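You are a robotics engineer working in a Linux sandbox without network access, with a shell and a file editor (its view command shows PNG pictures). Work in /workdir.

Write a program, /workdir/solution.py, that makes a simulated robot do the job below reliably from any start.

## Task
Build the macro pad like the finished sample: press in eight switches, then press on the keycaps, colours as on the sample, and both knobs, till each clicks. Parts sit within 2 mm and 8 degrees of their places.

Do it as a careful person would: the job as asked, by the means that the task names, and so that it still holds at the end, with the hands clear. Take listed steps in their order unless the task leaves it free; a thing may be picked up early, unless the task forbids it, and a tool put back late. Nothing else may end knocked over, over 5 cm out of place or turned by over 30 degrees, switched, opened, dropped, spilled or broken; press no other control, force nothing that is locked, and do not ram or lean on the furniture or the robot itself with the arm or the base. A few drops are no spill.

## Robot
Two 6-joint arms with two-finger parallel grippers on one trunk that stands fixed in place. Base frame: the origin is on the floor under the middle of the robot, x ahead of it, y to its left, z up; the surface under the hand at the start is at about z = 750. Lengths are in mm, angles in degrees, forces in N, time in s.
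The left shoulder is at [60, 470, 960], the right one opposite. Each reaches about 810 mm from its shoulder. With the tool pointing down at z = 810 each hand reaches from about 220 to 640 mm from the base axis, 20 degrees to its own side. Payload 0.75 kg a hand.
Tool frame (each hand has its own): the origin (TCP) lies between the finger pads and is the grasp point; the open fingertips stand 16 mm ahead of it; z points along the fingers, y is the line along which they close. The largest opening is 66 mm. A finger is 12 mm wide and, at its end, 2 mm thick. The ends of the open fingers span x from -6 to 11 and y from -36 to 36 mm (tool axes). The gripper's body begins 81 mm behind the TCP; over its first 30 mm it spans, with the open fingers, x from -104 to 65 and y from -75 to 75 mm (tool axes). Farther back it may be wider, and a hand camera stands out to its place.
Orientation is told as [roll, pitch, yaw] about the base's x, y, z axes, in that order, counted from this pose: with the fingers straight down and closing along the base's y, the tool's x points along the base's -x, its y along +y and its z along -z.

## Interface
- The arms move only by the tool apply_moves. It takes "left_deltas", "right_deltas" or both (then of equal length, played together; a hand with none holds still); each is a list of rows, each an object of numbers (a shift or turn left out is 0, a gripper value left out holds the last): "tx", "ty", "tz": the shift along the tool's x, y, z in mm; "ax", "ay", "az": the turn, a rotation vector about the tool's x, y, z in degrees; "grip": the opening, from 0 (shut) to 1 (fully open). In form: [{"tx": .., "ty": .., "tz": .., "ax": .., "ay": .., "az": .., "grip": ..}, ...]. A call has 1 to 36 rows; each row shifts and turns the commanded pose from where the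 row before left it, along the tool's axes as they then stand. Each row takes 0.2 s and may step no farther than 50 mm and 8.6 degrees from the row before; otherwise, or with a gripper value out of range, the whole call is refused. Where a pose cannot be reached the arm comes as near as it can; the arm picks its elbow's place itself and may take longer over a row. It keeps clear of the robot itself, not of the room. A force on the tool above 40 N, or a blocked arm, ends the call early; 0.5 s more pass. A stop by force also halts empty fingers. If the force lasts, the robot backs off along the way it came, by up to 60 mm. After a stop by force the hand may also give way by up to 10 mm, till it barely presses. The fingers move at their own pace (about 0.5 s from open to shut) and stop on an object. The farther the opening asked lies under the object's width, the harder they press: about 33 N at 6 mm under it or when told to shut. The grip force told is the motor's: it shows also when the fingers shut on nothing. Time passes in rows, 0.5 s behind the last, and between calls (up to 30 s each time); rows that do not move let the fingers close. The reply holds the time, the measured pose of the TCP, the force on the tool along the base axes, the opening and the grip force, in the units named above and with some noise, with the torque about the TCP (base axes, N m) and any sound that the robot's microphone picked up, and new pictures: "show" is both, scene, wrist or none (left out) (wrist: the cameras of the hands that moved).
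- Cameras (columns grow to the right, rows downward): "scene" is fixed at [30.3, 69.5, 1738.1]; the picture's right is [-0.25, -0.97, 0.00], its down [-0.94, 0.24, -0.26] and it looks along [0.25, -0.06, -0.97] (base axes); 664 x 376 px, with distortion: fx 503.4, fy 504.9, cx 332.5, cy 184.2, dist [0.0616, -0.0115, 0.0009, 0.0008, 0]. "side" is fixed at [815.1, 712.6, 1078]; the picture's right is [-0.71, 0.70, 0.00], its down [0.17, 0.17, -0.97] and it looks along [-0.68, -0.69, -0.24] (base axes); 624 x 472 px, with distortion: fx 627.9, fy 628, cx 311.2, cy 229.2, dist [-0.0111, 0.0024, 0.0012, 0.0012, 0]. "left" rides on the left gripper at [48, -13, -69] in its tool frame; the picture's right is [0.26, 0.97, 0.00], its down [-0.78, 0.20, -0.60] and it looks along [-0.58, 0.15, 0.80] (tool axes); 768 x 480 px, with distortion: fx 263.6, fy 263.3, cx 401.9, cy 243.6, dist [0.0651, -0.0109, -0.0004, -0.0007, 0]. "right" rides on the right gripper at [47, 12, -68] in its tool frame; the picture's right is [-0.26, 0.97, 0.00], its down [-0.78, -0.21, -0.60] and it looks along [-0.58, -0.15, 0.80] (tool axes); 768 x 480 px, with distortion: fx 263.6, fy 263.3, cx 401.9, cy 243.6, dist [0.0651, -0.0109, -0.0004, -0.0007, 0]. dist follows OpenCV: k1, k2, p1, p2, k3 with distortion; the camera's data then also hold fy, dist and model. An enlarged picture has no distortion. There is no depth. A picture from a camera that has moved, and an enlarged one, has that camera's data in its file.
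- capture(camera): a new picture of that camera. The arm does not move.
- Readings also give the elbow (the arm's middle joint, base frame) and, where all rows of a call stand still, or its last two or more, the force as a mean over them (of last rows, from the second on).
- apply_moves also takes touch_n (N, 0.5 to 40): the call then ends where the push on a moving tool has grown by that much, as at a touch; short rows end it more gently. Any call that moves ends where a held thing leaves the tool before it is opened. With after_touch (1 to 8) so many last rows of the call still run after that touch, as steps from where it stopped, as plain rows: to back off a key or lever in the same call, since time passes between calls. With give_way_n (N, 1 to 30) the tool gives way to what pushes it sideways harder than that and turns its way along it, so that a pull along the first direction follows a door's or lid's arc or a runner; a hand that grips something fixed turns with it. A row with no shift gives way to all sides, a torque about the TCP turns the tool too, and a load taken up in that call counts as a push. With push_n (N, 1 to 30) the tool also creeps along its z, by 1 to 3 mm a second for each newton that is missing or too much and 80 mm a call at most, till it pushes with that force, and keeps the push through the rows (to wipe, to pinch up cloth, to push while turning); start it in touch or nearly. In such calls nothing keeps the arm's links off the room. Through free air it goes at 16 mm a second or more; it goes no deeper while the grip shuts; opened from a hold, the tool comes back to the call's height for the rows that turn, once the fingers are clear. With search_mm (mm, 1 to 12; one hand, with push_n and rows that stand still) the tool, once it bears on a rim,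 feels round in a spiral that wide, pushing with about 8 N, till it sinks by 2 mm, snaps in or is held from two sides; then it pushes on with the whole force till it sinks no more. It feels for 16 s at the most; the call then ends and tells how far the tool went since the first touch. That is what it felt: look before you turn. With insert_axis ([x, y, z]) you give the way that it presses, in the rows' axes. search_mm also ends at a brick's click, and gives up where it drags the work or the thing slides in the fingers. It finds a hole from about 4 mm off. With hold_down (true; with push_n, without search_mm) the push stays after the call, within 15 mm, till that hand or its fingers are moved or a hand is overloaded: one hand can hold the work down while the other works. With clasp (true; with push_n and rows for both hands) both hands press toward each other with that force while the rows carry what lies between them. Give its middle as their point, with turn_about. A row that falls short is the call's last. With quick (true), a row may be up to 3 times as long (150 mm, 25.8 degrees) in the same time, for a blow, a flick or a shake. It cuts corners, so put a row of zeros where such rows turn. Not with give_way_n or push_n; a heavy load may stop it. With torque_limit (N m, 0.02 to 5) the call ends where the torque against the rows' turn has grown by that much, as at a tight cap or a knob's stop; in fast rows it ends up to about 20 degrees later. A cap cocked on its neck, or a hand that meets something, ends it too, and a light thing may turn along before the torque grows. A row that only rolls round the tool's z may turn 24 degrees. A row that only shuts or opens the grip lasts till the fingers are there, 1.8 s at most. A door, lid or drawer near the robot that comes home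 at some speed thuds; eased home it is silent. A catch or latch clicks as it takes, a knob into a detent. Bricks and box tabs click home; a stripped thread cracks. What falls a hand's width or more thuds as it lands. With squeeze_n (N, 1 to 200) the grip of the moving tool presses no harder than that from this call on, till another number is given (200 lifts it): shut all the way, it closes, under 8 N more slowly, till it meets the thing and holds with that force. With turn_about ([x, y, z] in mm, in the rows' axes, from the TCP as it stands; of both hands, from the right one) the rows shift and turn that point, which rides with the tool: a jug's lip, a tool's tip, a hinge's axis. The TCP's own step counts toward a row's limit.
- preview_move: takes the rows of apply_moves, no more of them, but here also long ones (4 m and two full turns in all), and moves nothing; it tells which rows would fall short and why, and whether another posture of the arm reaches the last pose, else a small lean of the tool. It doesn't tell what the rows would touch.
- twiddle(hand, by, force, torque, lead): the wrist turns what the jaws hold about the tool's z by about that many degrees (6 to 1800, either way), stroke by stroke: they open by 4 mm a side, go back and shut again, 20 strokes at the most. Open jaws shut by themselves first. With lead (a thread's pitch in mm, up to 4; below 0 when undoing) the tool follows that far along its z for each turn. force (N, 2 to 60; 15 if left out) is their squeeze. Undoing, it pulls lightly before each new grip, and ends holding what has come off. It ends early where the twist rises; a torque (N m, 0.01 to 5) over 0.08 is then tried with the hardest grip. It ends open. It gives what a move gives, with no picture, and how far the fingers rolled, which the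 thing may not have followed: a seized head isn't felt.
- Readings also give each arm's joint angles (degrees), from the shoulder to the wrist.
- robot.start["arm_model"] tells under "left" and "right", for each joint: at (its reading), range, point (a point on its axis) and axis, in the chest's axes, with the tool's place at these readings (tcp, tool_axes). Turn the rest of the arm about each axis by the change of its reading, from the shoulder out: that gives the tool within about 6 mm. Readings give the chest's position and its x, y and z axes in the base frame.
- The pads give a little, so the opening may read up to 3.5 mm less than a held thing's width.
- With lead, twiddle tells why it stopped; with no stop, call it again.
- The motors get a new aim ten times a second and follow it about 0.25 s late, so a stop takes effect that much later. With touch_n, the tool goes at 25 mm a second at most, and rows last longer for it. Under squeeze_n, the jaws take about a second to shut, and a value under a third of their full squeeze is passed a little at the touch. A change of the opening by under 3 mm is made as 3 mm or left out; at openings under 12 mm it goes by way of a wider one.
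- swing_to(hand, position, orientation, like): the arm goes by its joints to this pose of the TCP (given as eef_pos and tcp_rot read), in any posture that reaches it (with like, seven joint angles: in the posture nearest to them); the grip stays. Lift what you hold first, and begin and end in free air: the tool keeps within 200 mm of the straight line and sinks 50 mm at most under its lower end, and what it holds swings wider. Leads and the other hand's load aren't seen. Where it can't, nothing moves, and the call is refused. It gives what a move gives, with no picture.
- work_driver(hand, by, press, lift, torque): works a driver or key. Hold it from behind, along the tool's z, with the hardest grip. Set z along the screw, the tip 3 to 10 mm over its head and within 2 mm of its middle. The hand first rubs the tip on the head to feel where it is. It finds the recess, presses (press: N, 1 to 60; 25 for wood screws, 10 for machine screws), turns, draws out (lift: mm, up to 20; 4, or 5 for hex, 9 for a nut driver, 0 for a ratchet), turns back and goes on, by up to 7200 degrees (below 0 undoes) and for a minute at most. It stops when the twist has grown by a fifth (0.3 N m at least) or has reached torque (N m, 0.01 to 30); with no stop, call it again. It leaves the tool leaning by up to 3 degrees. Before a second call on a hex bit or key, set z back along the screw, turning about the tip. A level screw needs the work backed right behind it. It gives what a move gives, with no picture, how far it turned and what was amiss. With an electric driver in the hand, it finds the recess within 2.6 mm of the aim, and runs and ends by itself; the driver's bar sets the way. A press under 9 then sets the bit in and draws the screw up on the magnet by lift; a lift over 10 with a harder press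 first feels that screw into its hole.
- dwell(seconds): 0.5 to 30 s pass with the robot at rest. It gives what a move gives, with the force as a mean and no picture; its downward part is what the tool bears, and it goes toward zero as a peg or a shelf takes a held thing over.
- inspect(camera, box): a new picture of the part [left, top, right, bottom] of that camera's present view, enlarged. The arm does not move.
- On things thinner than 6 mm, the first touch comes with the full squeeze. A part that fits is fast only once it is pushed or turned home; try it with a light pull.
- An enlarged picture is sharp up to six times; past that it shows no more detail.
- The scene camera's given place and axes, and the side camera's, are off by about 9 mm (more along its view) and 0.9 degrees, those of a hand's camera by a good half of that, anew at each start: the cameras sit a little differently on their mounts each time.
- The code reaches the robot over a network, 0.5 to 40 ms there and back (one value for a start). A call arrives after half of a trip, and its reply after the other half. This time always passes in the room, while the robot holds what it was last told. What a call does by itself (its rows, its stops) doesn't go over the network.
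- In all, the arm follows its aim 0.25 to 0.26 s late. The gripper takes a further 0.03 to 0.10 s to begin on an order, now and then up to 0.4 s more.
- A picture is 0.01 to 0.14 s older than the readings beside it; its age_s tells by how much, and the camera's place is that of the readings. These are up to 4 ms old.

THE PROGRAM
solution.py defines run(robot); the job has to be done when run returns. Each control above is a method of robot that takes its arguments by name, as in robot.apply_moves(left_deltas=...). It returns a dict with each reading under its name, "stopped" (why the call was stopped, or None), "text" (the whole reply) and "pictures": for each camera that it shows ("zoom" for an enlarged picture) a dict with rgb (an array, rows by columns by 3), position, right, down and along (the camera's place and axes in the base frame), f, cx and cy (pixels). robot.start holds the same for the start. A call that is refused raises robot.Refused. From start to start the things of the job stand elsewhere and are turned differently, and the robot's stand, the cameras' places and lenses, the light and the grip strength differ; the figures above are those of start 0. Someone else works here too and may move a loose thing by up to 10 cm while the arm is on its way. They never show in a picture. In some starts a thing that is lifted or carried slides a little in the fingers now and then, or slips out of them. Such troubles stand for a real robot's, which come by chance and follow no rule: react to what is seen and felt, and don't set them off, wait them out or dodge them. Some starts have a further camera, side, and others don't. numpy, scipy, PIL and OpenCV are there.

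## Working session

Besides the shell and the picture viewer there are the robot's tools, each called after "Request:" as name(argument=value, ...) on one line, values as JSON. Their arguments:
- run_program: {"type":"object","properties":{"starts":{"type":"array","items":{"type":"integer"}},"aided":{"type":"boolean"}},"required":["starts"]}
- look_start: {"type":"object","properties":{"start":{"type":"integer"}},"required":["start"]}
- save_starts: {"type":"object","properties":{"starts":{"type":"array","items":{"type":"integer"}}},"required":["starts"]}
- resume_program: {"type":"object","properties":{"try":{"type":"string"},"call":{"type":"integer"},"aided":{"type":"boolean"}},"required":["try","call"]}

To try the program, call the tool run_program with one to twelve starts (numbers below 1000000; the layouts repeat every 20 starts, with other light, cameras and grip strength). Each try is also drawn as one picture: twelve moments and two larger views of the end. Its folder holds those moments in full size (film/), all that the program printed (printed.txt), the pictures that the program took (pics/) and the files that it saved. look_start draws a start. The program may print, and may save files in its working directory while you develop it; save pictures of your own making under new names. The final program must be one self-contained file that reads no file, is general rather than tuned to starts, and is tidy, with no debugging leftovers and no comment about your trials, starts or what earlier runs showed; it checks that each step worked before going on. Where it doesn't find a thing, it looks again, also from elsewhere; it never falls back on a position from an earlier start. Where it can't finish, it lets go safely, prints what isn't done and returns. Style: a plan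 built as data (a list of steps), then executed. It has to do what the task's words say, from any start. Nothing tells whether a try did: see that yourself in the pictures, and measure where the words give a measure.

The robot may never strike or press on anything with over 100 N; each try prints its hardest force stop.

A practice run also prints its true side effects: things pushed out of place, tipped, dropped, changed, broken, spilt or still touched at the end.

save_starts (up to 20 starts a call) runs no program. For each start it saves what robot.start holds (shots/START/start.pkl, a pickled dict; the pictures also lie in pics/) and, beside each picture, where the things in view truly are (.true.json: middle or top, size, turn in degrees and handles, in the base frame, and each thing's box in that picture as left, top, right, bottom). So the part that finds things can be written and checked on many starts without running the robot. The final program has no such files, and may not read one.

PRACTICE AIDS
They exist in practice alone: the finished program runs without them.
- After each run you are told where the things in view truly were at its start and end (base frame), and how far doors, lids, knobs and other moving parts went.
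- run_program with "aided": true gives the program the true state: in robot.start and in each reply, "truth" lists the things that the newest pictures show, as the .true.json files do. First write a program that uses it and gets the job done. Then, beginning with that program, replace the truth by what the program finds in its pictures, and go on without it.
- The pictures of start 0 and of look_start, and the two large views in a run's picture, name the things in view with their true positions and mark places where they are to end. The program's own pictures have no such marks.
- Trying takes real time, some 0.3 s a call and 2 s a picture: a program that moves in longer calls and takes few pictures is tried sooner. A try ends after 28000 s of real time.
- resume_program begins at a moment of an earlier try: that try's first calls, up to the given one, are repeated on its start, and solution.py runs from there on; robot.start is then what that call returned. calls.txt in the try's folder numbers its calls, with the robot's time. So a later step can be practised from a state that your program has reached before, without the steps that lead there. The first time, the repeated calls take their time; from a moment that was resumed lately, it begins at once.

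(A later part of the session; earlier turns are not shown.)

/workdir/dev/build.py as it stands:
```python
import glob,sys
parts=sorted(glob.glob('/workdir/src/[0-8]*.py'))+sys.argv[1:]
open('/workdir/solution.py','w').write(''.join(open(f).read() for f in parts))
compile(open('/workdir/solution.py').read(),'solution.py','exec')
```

```bash
cd /workdir; for s in 8 7; do echo == $s; grep -n "DROPPING\|^press home\|^PUT\|thud\|CAPPED\|stopped\|Not done\|built\|^PICK.*tilt [1-9][0-9]\|^END" runs/036_start$s/log.txt | cut -c1-150 | head -70; done; for s in 3 9; do echo == $s; grep -n "^press home\|CAPPED\|stopped\|Not done\|built\|^END" runs/036_start$s/log.txt | grep -v purpose | cut -c1-150; done
```

```text
== 8
84:DROPPING switch 2 [330. 143. 831.]
85:press home switch 2: dropped on purpose
236:DROPPING switch 5 [276. 181. 830.]
237:press home switch 5: dropped on purpose
297:PICK switch [238.6  63.1 760.2] yaw 131 tilt 103 by left lean 8 yaw 41 strain 0.9 t 582.5 call 421
304:PUT [258. 114. 773.] lean 8 part [253.3 106.3 763.9] yaw 150 tilt 102 t 597.1
310:PICK switch [315.7 226.9 758.4] yaw -49 tilt 102 by left lean 0 yaw -139 strain 0.1 t 613.2 call 442
317:PUT [267. 263. 772.] lean 0 part [263.6 256.8 764.1] yaw 150 tilt 102 t 634.6
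323:PICK switch [250.9 108.6 758.9] yaw 150 tilt 102 by left lean 34 yaw 60 strain 11.7 t 655.6 call 466
333:PUT [305. 122. 774.] lean 42 part [303.2 119.2 757.9] yaw -30 tilt 27 t 678.9
345:DROPPING switch 7 [376. 104. 829.]
346:press home switch 7: dropped on purpose
402:PICK switch [259.8 261.2 758.9] yaw 150 tilt 103 by left lean 34 yaw 60 strain 11.7 t 810.2 call 574
409:PUT [399. 362. 774.] lean 42 part [400.8 365.6 758.7] yaw 149 tilt 27 t 828.1
455:PUT [256.  34. 768.] lean 0 part [257.7  33.8 751. ] yaw 150 tilt 1 t 927.5
485:PUT [256.  40. 768.] lean 0 part [258.5  39.2 749.9] yaw 150 tilt 1 t 999.7
495:DROPPING cap 2 [323.  81. 827.]
496:press home cap 2: dropped on purpose
550:DROPPING cap 4 [310.  72. 829.]
551:press home cap 4: dropped on purpose
568:PUT [281.  39. 768.] lean 0 part [279.4  42.9 750.3] yaw -60 tilt 0 t 1156.4
590:PICK cap [268.3  87.3 759.2] yaw 91 tilt 101 by left lean 0 yaw -179 strain 0.1 t 1214.6 call 892
597:PUT [251. 202. 772.] lean 0 part [252.3 202.3 761.5] yaw 120 tilt 99 t 1232.2
603:PICK cap [251.3 206.6 759.4] yaw 113 tilt 100 by left lean 34 yaw 23 strain 11.4 t 1249.4 call 914
613:PUT [452. 202. 773.] lean 42 part [458.2 201.6 760.4] yaw 90 tilt 24 t 1270.2
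642:PUT [283.  48. 768.] lean 0 part [282.3  50.4 750.7] yaw -60 tilt 1 t 1336.9
663:PICK cap [240.4 -23.  752.7] yaw 50 tilt 22 by right lean 8 yaw -40 strain 1.2 t 1388.7 call 1014
673:PUT [303. -52. 772.] lean 8 part [298.7 -51.6 753.1] yaw 90 tilt 23 t 1408.1
685:DROPPING cap 7 [353.  -5. 825.]
686:press home cap 7: dropped on purpose
720:PUT [256.  34. 768.] lean 0 part [259.7  32.6 750. ] yaw 150 tilt 0 t 1499.7
746:DROPPING knob 1 [307. 109. 830.]
747:press home knob 1: dropped on purpose
775:PICK knob [292.6 156.3 766.5] yaw -1 tilt 180 by left lean 34 yaw 29 strain 11.6 t 1611.2 call 1199
782:PUT [442. 304. 774.] lean 42 part [441.3 302.9 765.6] yaw 84 tilt 104 t 1630.8
796:PICK knob [434.2 302.2 759.9] yaw 150 tilt 90 by left lean 34 yaw 60 strain 11.2 t 1658.8 call 1230
806:PUT [467. 267. 774.] lean 42 part [470.1 269.  756.1] yaw 123 tilt 14 t 1675.7
818:DROPPING knob 2 [432.  76. 828.]
819:press home knob 2: dropped on purpose
860:PICK knob [439.8  82.9 768.9] yaw 89 tilt 87 by left lean -22 yaw -1 strain 4.5 t 1759.7 call 1309
862:press home knob 2: the knob isn't where it was seen
915:PICK knob [439.6  81.2 769. ] yaw 89 tilt 89 by left lean -22 yaw -1 strain 4.6 t 1829.9 call 1359
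917:press home knob 2: the knob isn't where it was seen
967:PICK knob [439.8  80.7 768.9] yaw 89 tilt 89 by left lean -22 yaw -1 strain 4.6 t 1897.4 call 1406
969:press home knob 2: the knob isn't where it was seen
1678:PICK knob [440.8  78.9 759.8] yaw 89 tilt 86 by left lean -8 yaw -2 strain 8.7 t 2898.0 call 2000
1696:PUT [465. 234. 774.] lean 8 part [457.  229.2 754. ] yaw 114 tilt 60 t 2936.9
1702:PICK knob [441.  228.3 759.9] yaw 117 tilt 86 by left lean 34 yaw 27 strain 11.1 t 2951.7 call 2047
1709:PUT [482. 205. 774.] lean 42 part [486.6 204.8 757. ] yaw 90 tilt 10 t 2968.5
1732:The macro pad is built.
1733:END t 3022.3 calls 2102 clicks 18
== 7
140:DROPPING switch 2 [403.  57. 829.]
141:press home switch 2: dropped on purpose
233:DROPPING switch 5 [408.  45. 829.]
234:press home switch 5: dropped on purpose
329:DROPPING switch 7 [485. -18. 820.]
330:press home switch 7: dropped on purpose
368:PICK switch [407.1 134.3 760.1] yaw 68 tilt 103 by left lean 0 yaw -22 strain 0.0 t 751.9 call 597
375:PUT [458. 218. 772.] lean 0 part [454.6 211.2 765. ] yaw 150 tilt 102 t 768.1
381:PICK switch [452.3 212.  759.7] yaw 150 tilt 103 by left lean 34 yaw 60 strain 11.6 t 786.1 call 623
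388:PUT [481. 181. 774.] lean 42 part [484.2 181.5 758.5] yaw 89 tilt 27 t 799.7
443:DROPPING cap 2 [399. -14. 827.]
444:press home cap 2: dropped on purpose
498:DROPPING cap 4 [385. -37. 827.]
499:press home cap 4: dropped on purpose
512:PICK cap [409.  -54.5 780.4] yaw 1 tilt 180 by right lean 0 yaw 1 strain 0.2 t 1016.9 call 816
523:PUT [314.  12. 772.] lean 0 part [314.1   9.2 763.8] yaw 90 tilt 179 t 1033.7
546:PICK cap [313.3   8.  762.7] yaw 0 tilt 179 by left lean 34 yaw 90 strain 11.6 t 1084.7 call 868
553:PUT [325. 118. 773.] lean 42 part [329.1 117.9 762.8] yaw -89 tilt 104 t 1104.0
560:PICK cap [327.2 120.2 760.4] yaw 90 tilt 99 by left lean 34 yaw -0 strain 11.2 t 1122.3 call 892
567:PUT [407. 117. 773.] lean 42 part [411.4 117.2 761.3] yaw 90 tilt 24 t 1134.1
600:PUT [300.  16. 768.] lean 0 part [304.   14.4 749.9] yaw 150 tilt 0 t 1201.8
626:DROPPING cap 7 [ 433. -121.  829.]
627:press home cap 7: dropped on purpose
1220:press home cap 7: no part was found for cap 7
1746:press home cap 7: no part was found for cap 7
2338:press home cap 7: no part was found for cap 7
2577:CAPPED
2578:END t 3500.1 calls 2631 clicks 14
== 3
863:The macro pad is built.
864:END t 1823.1 calls 1428 clicks 18
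== 9
308:press home switch 7: the part sits too deep in the fingers
362:press home switch 8: the part sits too deep in the fingers
772:press home knob 2: the knob lies another way than it seemed
819:The macro pad is built.
820:END t 1697.4 calls 1418 clicks 18
```

```bash
cd /workdir; python3 dev/build.py; wc -l solution.py; awk 'length>120' solution.py; ls src dev runs | head -150
```

```text
2165 solution.py
dev:
a1.py
a2.py
build.py
c1.py
c2.py
c3.py
c4.py
calib.pkl
core.py
d1.py
d2.py
d3.py
d4.py
d5.py
dbg.py
ed.py
exp1.py
exp10.py
exp11.py
exp12.py
exp13.py
exp2.py
exp3.py
exp4.py
exp5.py
exp6.py
exp7.py
exp8.py
exp9.py
explib.py
fall.pkl
far.py
fing.pkl
g1.py
g2.py
g3.py
g4.py
g5.py
g6.py
g7.py
ident.py
ids.pkl
ins.py
ins2.py
k1.py
k2.py
k3.py
k4.py
l1.py
l2.py
lg.sh
lib0.py
m0.png
m12.png
m18.png
m2.py
m3.py
m6.png
mont.py
o.png
o2.png
o3.png
p1.py
p2.py
p3.pkl
p3.py
p4.py
p5.py
plot.py
r1.py
r2.py
settle.py
sm.py
sm2.py
src_031
src_033
summ.py
sv.py
t1.py
t2.py
t3.py
t4.py
t5.py
t6.py
t_fall.py
t_fall2.py
t_fall3.py
t_fall4.py
trace.py
u1.py
u2.py

runs:
024_start0
024_start2
024_start7
025_start0
026_start1
026_start11
026_start13
026_start4
027_start13
028_start1
028_start13
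029_start1
029_start11
029_start13
029_start15
030_start13
030_start3
030_start5
031_start41
031_start43
031_start45
031_start46
031_start48
031_start49
031_start50
031_start52
031_start53
031_start54
032_start61
032_start66
033_start56
033_start57
033_start58
033_start59
033_start60
033_start62
033_start70
033_start72
033_start74
033_start81
034_start0
034_start13
034_start2
034_start7
035_start0
035_start13
035_start5
035_start7
036_start3
036_start7
036_start8
036_start9

src:
10_base.py
20_shapes.py
```

```bash
cd /workdir; sed -n 1,520p solution.py
```

```text
import contextlib
import itertools
from dataclasses import dataclass, field

import cv2
import numpy as np
from scipy.spatial import ConvexHull
from scipy.spatial.transform import Rotation


class Trouble(Exception):
    """Something didn't go as planned."""


class Lost(Trouble):
    """A thing wasn't found where it was looked for."""


class Blocked(Trouble):
    """The hand doesn't get down to where it should be free to go."""


class Unreachable(Trouble):
    """The arm can't take a pose."""


# ---------------------------------------------------------------- geometry

UP = np.array([0.0, 0.0, 1.0])
TOOL_DOWN = np.diag([-1.0, 1.0, -1.0])


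def unit(v):
    v = np.asarray(v, float)
    return v / (np.linalg.norm(v, axis=-1, keepdims=True) + 1e-12)


def rot(degrees):
    """Rotation matrix of a rotation vector."""
    return cv2.Rodrigues(np.radians(np.asarray(degrees, float)))[0]


def rotvec(R):
    return Rotation.from_matrix(R[:3, :3]).as_rotvec(degrees=True)


def rot_between(a, b):
    """The smallest rotation that takes direction a to direction b."""
    axis = np.cross(a, b)
    return rot(unit(axis) * np.degrees(np.arctan2(np.linalg.norm(axis), np.dot(a, b))))


def angle(a, b):
    return float(np.degrees(np.arccos(np.clip(unit(a) @ unit(b), -1, 1))))


def pose(p=(0, 0, 0), R=None):
    T = np.eye(4)
    T[:3, 3] = p
    if R is not None:
        T[:3, :3] = R
    return T


def flat_pose(p, yaw=0.0):
    return pose(p, rot([0, 0, yaw]))


def inv(T):
    return pose(-T[:3, :3].T @ T[:3, 3], T[:3, :3].T)


def apply(T, points):
    return np.asarray(points, float) @ T[:3, :3].T + T[:3, 3]


def shifted(T, d):
    return pose(T[:3, 3] + d, T[:3, :3])


def gap(A, B):
    """Shift (mm) and turn (degrees) that take pose A to pose B, in their common frame."""
    return np.r_[B[:3, 3] - A[:3, 3], rotvec(B[:3, :3] @ A[:3, :3].T)]


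def moved(T, d):
    return pose(T[:3, 3] + d[:3], rot(d[3:]) @ T[:3, :3])


def between(A, B, share):
    return moved(A, share * gap(A, B))


def yaw_of(T):
    return float(np.degrees(np.arctan2(T[1, 0], T[0, 0])))


def wrap(degrees, period=360):
    return (degrees + period / 2) % period - period / 2


def box_corners(*spans):
    return np.array(list(itertools.product(*spans)), float)


def norm(v):
    return float(np.linalg.norm(v))


# ---------------------------------------------------------------- shapes of the things (mm)

DESK = 750.0
PLATE_HEIGHT = 18.0
CASE_HALF = np.array([64.0, 46.0])
PITCH = 19.05
KEYS = [np.array([-45.0 + PITCH * i, y]) for y in (-27.0, 27.0) for i in range(4)]
SHAFTS = [np.array([45.0, y]) for y in (-24.0, 24.0)]
ANY, BRIGHT, DARK, RED, BLUE = range(5)  # how the inner side of an edge differs from the outer one


def stands(T):
    """Whether a part is upright, or at most leans."""
    return angle(T[:3, 2], UP) < 42


def is_plumb(T):
    return angle(T[:3, 2], UP) < 10


def settled(shape, T):
    """The pose of a part that lies about: if it seems nearly plumb, it is so exactly."""
    if not is_plumb(T):
        return T
    return flat_pose(apply(T, shape.centre), yaw_of(T)) @ pose(-shape.centre)


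def ring(half, radius, z, centre=(0, 0), steps=5):
    """Corners of a rounded rectangle, anticlockwise."""
    t = np.radians(np.arange(4)[:, None] * 90 + np.linspace(0, 90, steps)).ravel()
    corner = np.repeat([[1, 1], [-1, 1], [-1, -1], [1, -1]], steps, 0) * (np.asarray(half) - radius)
    return np.c_[corner + radius * np.c_[np.cos(t), np.sin(t)] + centre, np.full(len(t), z)]


def circle(radius, z, centre=(0, 0), steps=32):
    t = np.arange(steps) * 2 * np.pi / steps
    return np.c_[radius * np.c_[np.cos(t), np.sin(t)] + centre, np.full(steps, z)]


def edges(loop, kind=ANY, step=1.0, margin=0.0):
    """Samples along a closed loop. Each row: point, tangent, kind of edge."""
    span = np.roll(loop, -1, 0) - loop
    length = np.linalg.norm(span, axis=1)
    keep = length > 2 * margin + 0.25
    loop, span, length = loop[keep], span[keep], length[keep]
    count = np.maximum(1, np.round((length - 2 * margin) / step)).astype(int)
    side = np.repeat(np.arange(len(loop)), count)
    share = (np.arange(len(side)) - (np.cumsum(count) - count)[side] + 0.5) / count[side]
    tangent = unit(span)[side]
    along = margin + share * (length[side] - 2 * margin)
    return np.c_[loop[side] + tangent * along[:, None], tangent, np.full(len(side), kind)]


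class Solid:
    """A convex body."""

    def __init__(self, *loops):
        self.corners = np.vstack(loops)
        self.planes = np.unique(ConvexHull(self.corners).equations.round(4), axis=0)

    def hides(self, points, eye, margin):
        """Which points have this body, grown by margin, between them and the eye."""
        depth = margin - self.planes[:, 3] - points @ self.planes[:, :3].T
        rate = (eye - points) @ self.planes[:, :3].T
        cut = depth / np.where(abs(rate) < 1e-9, 1e-9, rate)
        return np.where(rate < 0, cut, 0).max(1) < np.where(rate > 0, cut, 1).min(1)

    def distance(self, points):
        """About how far the points lie outside."""
        return (points @ self.planes[:, :3].T + self.planes[:, 3]).max(-1)

    def outline(self, eye, step=1.0):
        """Edge samples along the silhouette, anticlockwise as seen from the eye."""
        axes = rot_between(UP, unit(eye - self.corners.mean(0)))
        rays = (self.corners - eye) @ axes
        flat = (1000 * rays[:, :2] / -rays[:, 2:]).astype(np.float32)
        return edges(self.corners[cv2.convexHull(flat, returnPoints=False).ravel()], ANY, step)


@dataclass(eq=False)
class Shape:
    name: str
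    solids: list  # the bodies that it is made of
    creases: np.ndarray  # edge samples that are fixed on it
    outlined: list = field(default_factory=list)  # the bodies whose silhouettes count as edges
    lowest: float = -np.inf  # edges below this z don't count
    fallen: np.ndarray = None  # the creases that count instead if it doesn't stand upright

    def __post_init__(self):
        self.corners = np.vstack([s.corners for s in self.solids])
        self.hull = Solid(self.corners)
        self.height = self.corners[:, 2].max()
        self.centre = (self.corners.min(0) + self.corners.max(0)) / 2

    def hides(self, points, eye, margin):
        return np.any([s.hides(points, eye, margin) for s in self.solids], axis=0)

    def samples(self, T, eye):
        """The edge samples, in its own frame, that an eye sees if it is at the pose T."""
        eye = apply(inv(T), eye)
        creases, outlined = (self.creases, self.outlined) if self.fallen is None or stands(T) \
            else (self.fallen, self.solids)
        rows = np.vstack([creases] + [s.outline(eye) for s in outlined])
        rows = rows[rows[:, 2] > self.lowest]
        return rows[~self.hides(rows[:, :3], eye, -0.08)]


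def make_switch():
    base = Solid(ring(6.3, 0.8, 0.0), ring(6.85, 0.8, 0.9), ring(6.95, 0.5, 5.0))
    flange = Solid(ring(7.8, 0.8, 5.0), ring(7.8, 0.8, 6.0))
    top = Solid(ring(7.35, 0.8, 6.0), ring(6.5, 1.0, 11.15), ring(6.08, 0.8, 11.58))
    bars = [Solid(ring(h, 0.1, 11.6, steps=2), ring(h, 0.1, 15.17, steps=2)) for h in ((2.0, 0.66), (0.66, 2.0))]
    creases = np.vstack([
        edges(ring(3.32, 0, 11.6), RED, 0.5, 0.4),
        edges(ring(6.08, 0.8, 11.58), BRIGHT, 1.2, 0.3),
        edges(ring(6.5, 1.0, 11.15), ANY, 1.2, 0.3),
        edges(ring(7.8, 0.8, 6.0), ANY, 1.0, 0.3),
        edges(ring(7.8, 0.8, 5.0), BRIGHT, 1.2, 0.3)])
    fallen = np.vstack([
        edges(ring(3.32, 0, 11.6), RED, 0.7, 0.4),
        edges(ring(6.5, 1.0, 11.15), ANY, 1.0, 0.3),
        edges(ring(7.8, 0.8, 5.0), ANY, 0.6, 0.3),
        edges(ring(6.3, 0.8, 0.0), ANY, 1.5, 0.3)])
    return Shape("switch", [base, flange, top] + bars, creases, bars, fallen=fallen)


def make_cap():
    body = Solid(ring(9.0, 1.08, 0.0), ring(8.82, 1.08, 2.47), ring(7.25, 1.95, 10.87))
    top = edges(ring(7.25, 1.95, 10.87))
    rim = np.vstack([edges(ring(7.8, 0.4, 0.0)[::-1], DARK), edges(ring(9.0, 1.08, 0.0), ANY, 2.0)])
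    return Shape("cap", [body], top, [body], fallen=np.vstack([top, rim]))


def make_knob():
    body = Solid(circle(9.5, 0.0), circle(10.0, 0.6), circle(10.0, 15.0), circle(9.04, 16.0))
    top = np.vstack([edges(circle(9.04, 16.0, steps=48)), edges(circle(10.0, 15.0))])
    bore = np.vstack([edges(circle(9.4, -0.01, steps=48)), edges(circle(4.15, 0.0), ANY, 0.4)])
    return Shape("knob", [body], top, [body], fallen=np.vstack([top, bore]))


def make_case():
    """Its origin is the middle of the plate's top; x points to the knobs' end."""
    body = Solid(ring(CASE_HALF, 4.0, -PLATE_HEIGHT), ring(CASE_HALF, 4.0, -0.8), ring(CASE_HALF - 0.8, 3.5, -0.01))
    shafts = [Solid(circle(3.0, 0.0, c, 12), circle(3.0, 11.6, c, 12), circle(2.4, 12.0, c, 12)) for c in SHAFTS]
    creases = [edges(ring((35.0, 10.0), 0, 0.0, (-16.42, 0)), ANY, 2.0, 1.0),
               edges(ring(CASE_HALF - 0.3, 4.0, -0.35), BLUE, 4.0, 1.0)]
    creases += [edges(ring(7.75, 0, 0.0, c), DARK, 2.2, 1.0) for c in KEYS]
    creases += [edges(circle(5.5, 1.5, c, 16), ANY, 3.0) for c in SHAFTS]
    creases += [edges(circle(1.95, 0.05, (x, y), 8), ANY, 3.0) for x in (-59.55, 59.55) for y in (-41.5, 41.5)]
    return Shape("case", [body] + shafts, np.vstack(creases))


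def make_sample():
    """The case with all its caps and knobs on."""
    tops = [Solid(apply(seat, shape.corners)) for shape in (CAP, KNOB) for seat in SEATS[shape]]
    return Shape("sample", CASE.solids + tops, CASE.creases[CASE.creases[:, 6] != DARK],
                 [top for top in tops if top.corners[:, 0].max() > 40])


SWITCH, CAP, KNOB, CASE = make_switch(), make_cap(), make_knob(), make_case()
SEATS = {SWITCH: [pose([*c, -5.0]) for c in KEYS], CAP: [pose([*c, 5.3]) for c in KEYS],
         KNOB: [pose([*c, 2.0]) for c in SHAFTS]}
SAMPLE = make_sample()
PLATE = Shape("plate", CASE.solids[:1], CASE.creases)


def finger(side, opening):
    """The last 14 mm of one finger, in the tool's frame."""
    tip = np.array([[7.85, 0, 16], [7.85, 1.53, 16], [-2.14, 1.53, 16], [-2.14, 0, 16]])
    slope = np.array([[0.15, 0.09, -1], [0.19, 0.46, -1], [-0.34, 0.46, -1], [-0.34, 0.09, -1]])
    return (np.vstack([tip, tip + 45 * slope]) + [0, opening / 2 - 0.09, 0]) * [1, side, 1]


def make_fingers(opening):
    """Both fingers, in the tool's frame. Only their ends have edges, as they bulge farther up."""
    bodies = [Solid(finger(side, opening)) for side in (-1, 1)]
    return Shape("fingers", bodies, np.zeros((0, 7)), bodies, lowest=2.0)


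# ---------------------------------------------------------------- fitting shapes to pictures

CONTRAST = np.array([[0, 0, 0], [0.58, 0.58, 0.58], [-0.58, -0.58, -0.58], [0.82, -0.41, -0.41], [-0.71, 0, 0.71]])


class View:
    """An undistorted picture together with the believed pose of its camera."""

    def __init__(self, picture, camera):
        self.rgb = picture["rgb"]
        self.f = picture["f"]
        self.centre = np.array([picture["cx"], picture["cy"]])
        self.camera = camera
        self.soft = cv2.GaussianBlur(np.sqrt(self.rgb.astype(np.float32) + 6), (0, 0), 0.8)

    def reduced(self, point, scale):
        """The same view with no more than so many pixels per mm at a point."""
        share = scale / self.scale(point)
        if share > 0.9:
            return self
        rgb = cv2.resize(self.rgb, None, fx=share, fy=share, interpolation=cv2.INTER_AREA)
        cx, cy = (self.centre + 0.5) * share - 0.5
        return View({"rgb": rgb, "f": self.f * share, "cx": cx, "cy": cy}, self.camera)

    @property
    def eye(self):
        return self.camera[:3, 3]

    def project(self, points):
        p = apply(inv(self.camera), points)
        return p[..., :2] / np.maximum(p[..., 2:], 1.0) * self.f + self.centre

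    def rays(self, pixels):
        flat = (np.asarray(pixels, float) - self.centre) / self.f
        return np.concatenate([flat, np.ones_like(flat[..., :1])], -1) @ self.camera[:3, :3].T

    def on_level(self, pixels, z):
        """Where the pixels' rays meet the height z."""
        rays = self.rays(pixels)
        return self.eye + rays * (z - self.eye[2]) / np.minimum(rays[..., 2:], -1e-3)

    def inside(self, pixels, margin=2):
        size = np.array(self.rgb.shape[1::-1])
        return np.all((pixels > margin) & (pixels < size - 1 - margin), axis=-1)

    def scale(self, point):
        """Pixels per mm at a point."""
        return self.f / max(apply(inv(self.camera), point)[2], 1.0)

    def read(self, pixels, image=None):
        pixels = pixels.astype(np.float32)
        image = self.soft if image is None else image
        return cv2.remap(image, pixels[..., 0], pixels[..., 1], cv2.INTER_LINEAR, borderMode=cv2.BORDER_REPLICATE)

    def covered(self, points, blockers, margin=0.6):
        """Which points lie behind one of the (shape, pose) pairs."""
        hidden = np.zeros(len(points), bool)
        for shape, T in blockers:
            back = inv(T)
            hidden |= shape.hides(apply(back, points), apply(back, self.eye), margin)
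        return hidden


class Edges:
    """The picture's edge strength across each visible edge sample of a shape at a pose."""

    def __init__(self, view, shape, T, reach, blockers=()):
        rows = shape.samples(T, view.eye)
        self.total = len(rows)
        points = apply(T, rows[:, :3])
        pixels = view.project(points)
        keep = view.inside(pixels, 3) & ~view.covered(points, blockers)
        self.rows, self.points, self.pixels = rows[keep], points[keep], pixels[keep]
        self.view, self.reach = view, int(np.ceil(reach))
        if len(self.rows) < 8:
            raise Lost(f"too little of the {shape.name} is in view")
        tangent = unit(view.project(self.points + 0.1 * self.rows[:, 3:6] @ T[:3, :3].T) - self.pixels)
        self.normal = np.c_[-tangent[:, 1], tangent[:, 0]]
        across = np.arange(-self.reach - 2, self.reach + 3)
        line = self.pixels[:, None] + across[:, None] * self.normal[:, None]
        profile = sum(view.read(line + k * tangent[:, None]) for k in (-1.5, 0, 1.5)) / 3
        step = profile[:, :-2] - profile[:, 2:]
        kind = self.rows[:, 6].astype(int)
        signed = np.maximum(np.einsum("nsc,nc->ns", step, CONTRAST[kind]), 0)
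        self.strength = np.where((kind == ANY)[:, None], np.linalg.norm(step, axis=2), signed)
        self.strength *= view.inside(line[:, 1:-1], 0)

    def jacobian(self, points, pivot):
        """Pixels across each edge per mm and per degree (about the pivot) of the shape's motion."""
        axes = self.view.camera[:3, :3]
        p = (points - self.view.eye) @ axes
        pull = np.c_[self.normal, -(self.normal * p[:, :2]).sum(1) / p[:, 2]] * self.view.f / p[:, 2:]
        pull = pull @ axes.T
        return np.c_[pull, np.radians(np.cross(points - pivot, pull))]

    def peaks(self, count=4, floor=0.3):
        """Offsets and strengths of the strongest edges across each sample."""
        a, b, c = self.strength[:, :-2], self.strength[:, 1:-1], self.strength[:, 2:]
        height = np.where((b >= a) & (b > c) & (b > floor), b, 0)
        offset = np.arange(-self.reach, self.reach + 1) + 0.5 * (a - c) / np.minimum(a - 2 * b + c, -1e-6)
        best = np.argsort(-height, axis=1)[:, :count]
        return np.take_along_axis(offset, best, 1), np.take_along_axis(height, best, 1)

    def votes(self, offsets, blur):
        """How well edges are met if the samples move by these offsets (one row of them for each guess)."""
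        place, height = self.peaks(6)
        grid = np.arange(-self.reach - 1, self.reach + 2)
        near = np.exp(-0.5 * ((grid[:, None] - place[:, None]) / blur) ** 2)
        merit = (near * (height / (height + 1.0))[:, None]).max(2)
        merit[:, [0, -1]] = 0
        index = np.clip(np.rint(offsets).astype(int) + self.reach + 1, 0, len(grid) - 1)
        return merit[np.arange(len(merit)), index].mean(-1)


@dataclass
class Fit:
    pose: np.ndarray
    score: float  # share of the visible edge samples that lie on an edge of the picture
    visible: float  # share of the edge samples that nothing else hides
    spread: np.ndarray  # covariance of shift and turn about the shape's centre


def information(shift, turn, axes=np.eye(3)):
    """Inverse covariance of a pose, from its standard deviations along the given axes."""
    result = np.zeros((6, 6))
    result[:3, :3] = axes @ np.diag(1 / (np.ones(3) * shift) ** 2) @ axes.T
    result[3:, 3:] = axes @ np.diag(1 / (np.ones(3) * turn) ** 2) @ axes.T
    return result


def refine(view, shape, T, prior, info, blockers=(), reaches=(6, 3, 2)):
    """Pull the shape onto the picture's edges, held near the prior pose by the information matrix."""
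    middle = pose(shape.centre)
    for reach in reaches:
        seen = Edges(view, shape, T, reach + 1, blockers)
        place, height = seen.peaks()
        merit = height / (height + 0.7)
        index = np.arange(len(place))
        for width in np.geomspace(0.7 * reach, max(0.3 * reach, 0.7), 4):
            points = apply(T, seen.rows[:, :3])
            miss = place - ((view.project(points) - seen.pixels) * seen.normal).sum(1)[:, None]
            weight = merit / (1 + (miss / width) ** 2) ** 2
            pick = weight.argmax(1)
            miss, weight = miss[index, pick], weight[index, pick]
            J = seen.jacobian(points, apply(T, shape.centre))
            noise = max(width, 0.8) ** 2
            H = J.T @ (J * weight[:, None]) / noise + info
            pull = J.T @ (weight * miss) / noise + info @ gap(T @ middle, prior @ middle)
            T = moved(T @ middle, np.linalg.solve(H, pull)) @ inv(middle)
    hit = (merit[index, pick] > 0) * np.exp(-0.5 * (miss / 0.8) ** 2) * np.sqrt(merit[index, pick])
    return Fit(T, float(hit.mean()), len(hit) / seen.total, np.linalg.inv(H))


def locate(view, shape, guess, info, blockers=(), reach=4.0, tries=3, prior=None):
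    """Search up to reach mm around the guess, then refine the best few places."""
    pivot = apply(guess, shape.centre)
    scale = view.scale(pivot)
    span = max(reach * scale, 3.0)
    seen = Edges(view, shape, guess, 1.42 * span, blockers)
    pitch = max(1.0, span / 14)
    steps = np.arange(-np.ceil(span / pitch), np.ceil(span / pitch) + 1) * pitch
    shifts = np.stack(np.meshgrid(steps, steps), -1)
    score = seen.votes(shifts @ seen.normal.T, max(1.5, pitch)).astype(np.float32)
    tops = np.argwhere(score == cv2.dilate(score, np.ones((3, 3))))
    tops = sorted(tops, key=lambda ij: -score[tuple(ij)])[:tries]
    fits = []
    for ij in tops:
        start = shifted(guess, view.camera[:3, :2] @ shifts[tuple(ij)] / scale)
        fits.append(refine(view, shape, start, guess if prior is None else prior, info, blockers))
    return max(fits, key=lambda fit: fit.score)


# ---------------------------------------------------------------- finding things in pictures

SURE = {SWITCH: 0.5, CAP: 0.63, KNOB: 0.63}  # the score from which on a fit tells what the thing is
SURE_FALLEN = {SWITCH: 0.52, CAP: 0.55, KNOB: 0.57}
RESTING_TILTS = {SWITCH: (80, 104, 139, 180), CAP: (101, 180), KNOB: (90, 180)}


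class Map:
    """A view redrawn as if from straight above, true to scale at one level. Rows run along x, columns along y."""

    def __init__(self, view, centre, half, scale):
        x, y = (np.arange(-h, h, 1 / scale) for h in half)
        self.points = np.stack(np.meshgrid(x, y, [0.0], indexing="ij"), -1)[:, :, 0] + centre
        self.scale = scale
        view = view.reduced(centre, 1.4 * scale)
        pixels = view.project(self.points)
        self.valid = view.inside(pixels, 1)
        self.rgb = view.read(pixels, view.rgb).astype(np.float32)

    def offsets(self, half):
        """The x and y (mm) of the cells of a square filter."""
        steps = np.arange(-int(half * self.scale), int(half * self.scale) + 1) / self.scale
        return np.stack(np.meshgrid(steps, steps, indexing="ij"), -1)

    def mean(self, image, mask):
        """The image's mean under a mask, for each place of the mask."""
        return cv2.filter2D(image, -1, (mask / mask.sum()).astype(np.float32), borderType=cv2.BORDER_REPLICATE)

    def peaks(self, merit, floor, spacing):
        """The cells where the merit is highest within spacing mm, best first."""
        size = 2 * int(spacing * self.scale) + 1
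        tops = (merit == cv2.dilate(merit, np.ones((size, size)))) & (merit > floor) & self.valid
        return sorted(map(tuple, np.argwhere(tops)), key=lambda cell: -merit[cell])


def pad_guesses(view, centre):
    """Rough poses of whatever has a pad's blue rim."""
    top = Map(view, np.r_[centre[:2], DESK + PLATE_HEIGHT], (260, 340), 0.5)
    blueness = np.clip(np.log((top.rgb[..., 2] + 8) / (top.rgb[..., 0] + 8)), -0.4, 0.3) * top.valid
    yaws = np.arange(0, 180, 6)
    merits = []
    for yaw in yaws:
        beyond = (abs(top.offsets(100) @ rot([0, 0, yaw])[:2, :2]) - CASE_HALF).max(-1)
        merits.append(top.mean(blueness, abs(beyond + 4) < 4) - top.mean(blueness, abs(beyond - 10) < 6))
    merits = np.array(merits)
    return [flat_pose(top.points[cell], yaws[merits[:, cell[0], cell[1]].argmax()])
            for cell in top.peaks(merits.max(0), 0.2, 40)[:4]]


def fit_pad(view, shape, guesses, blockers=(), reach=12.0):
    """Coarse to fine, so that the camera's pose may be some degrees off."""
    centre = guesses[0][:3, 3]
    coarse = view.reduced(centre, 1.0)
    fit = max((locate(coarse, shape, guess, information([15, 15, 8], [4, 4, 8]), blockers, reach) for guess in guesses),
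              key=lambda f: f.score)
    return unslipped(view, shape, fit, blockers)


def unslipped(view, shape, fit, blockers):
    """Refine a pad's fit, trying also one key's pitch to either side, where many of its edges match as well."""
```

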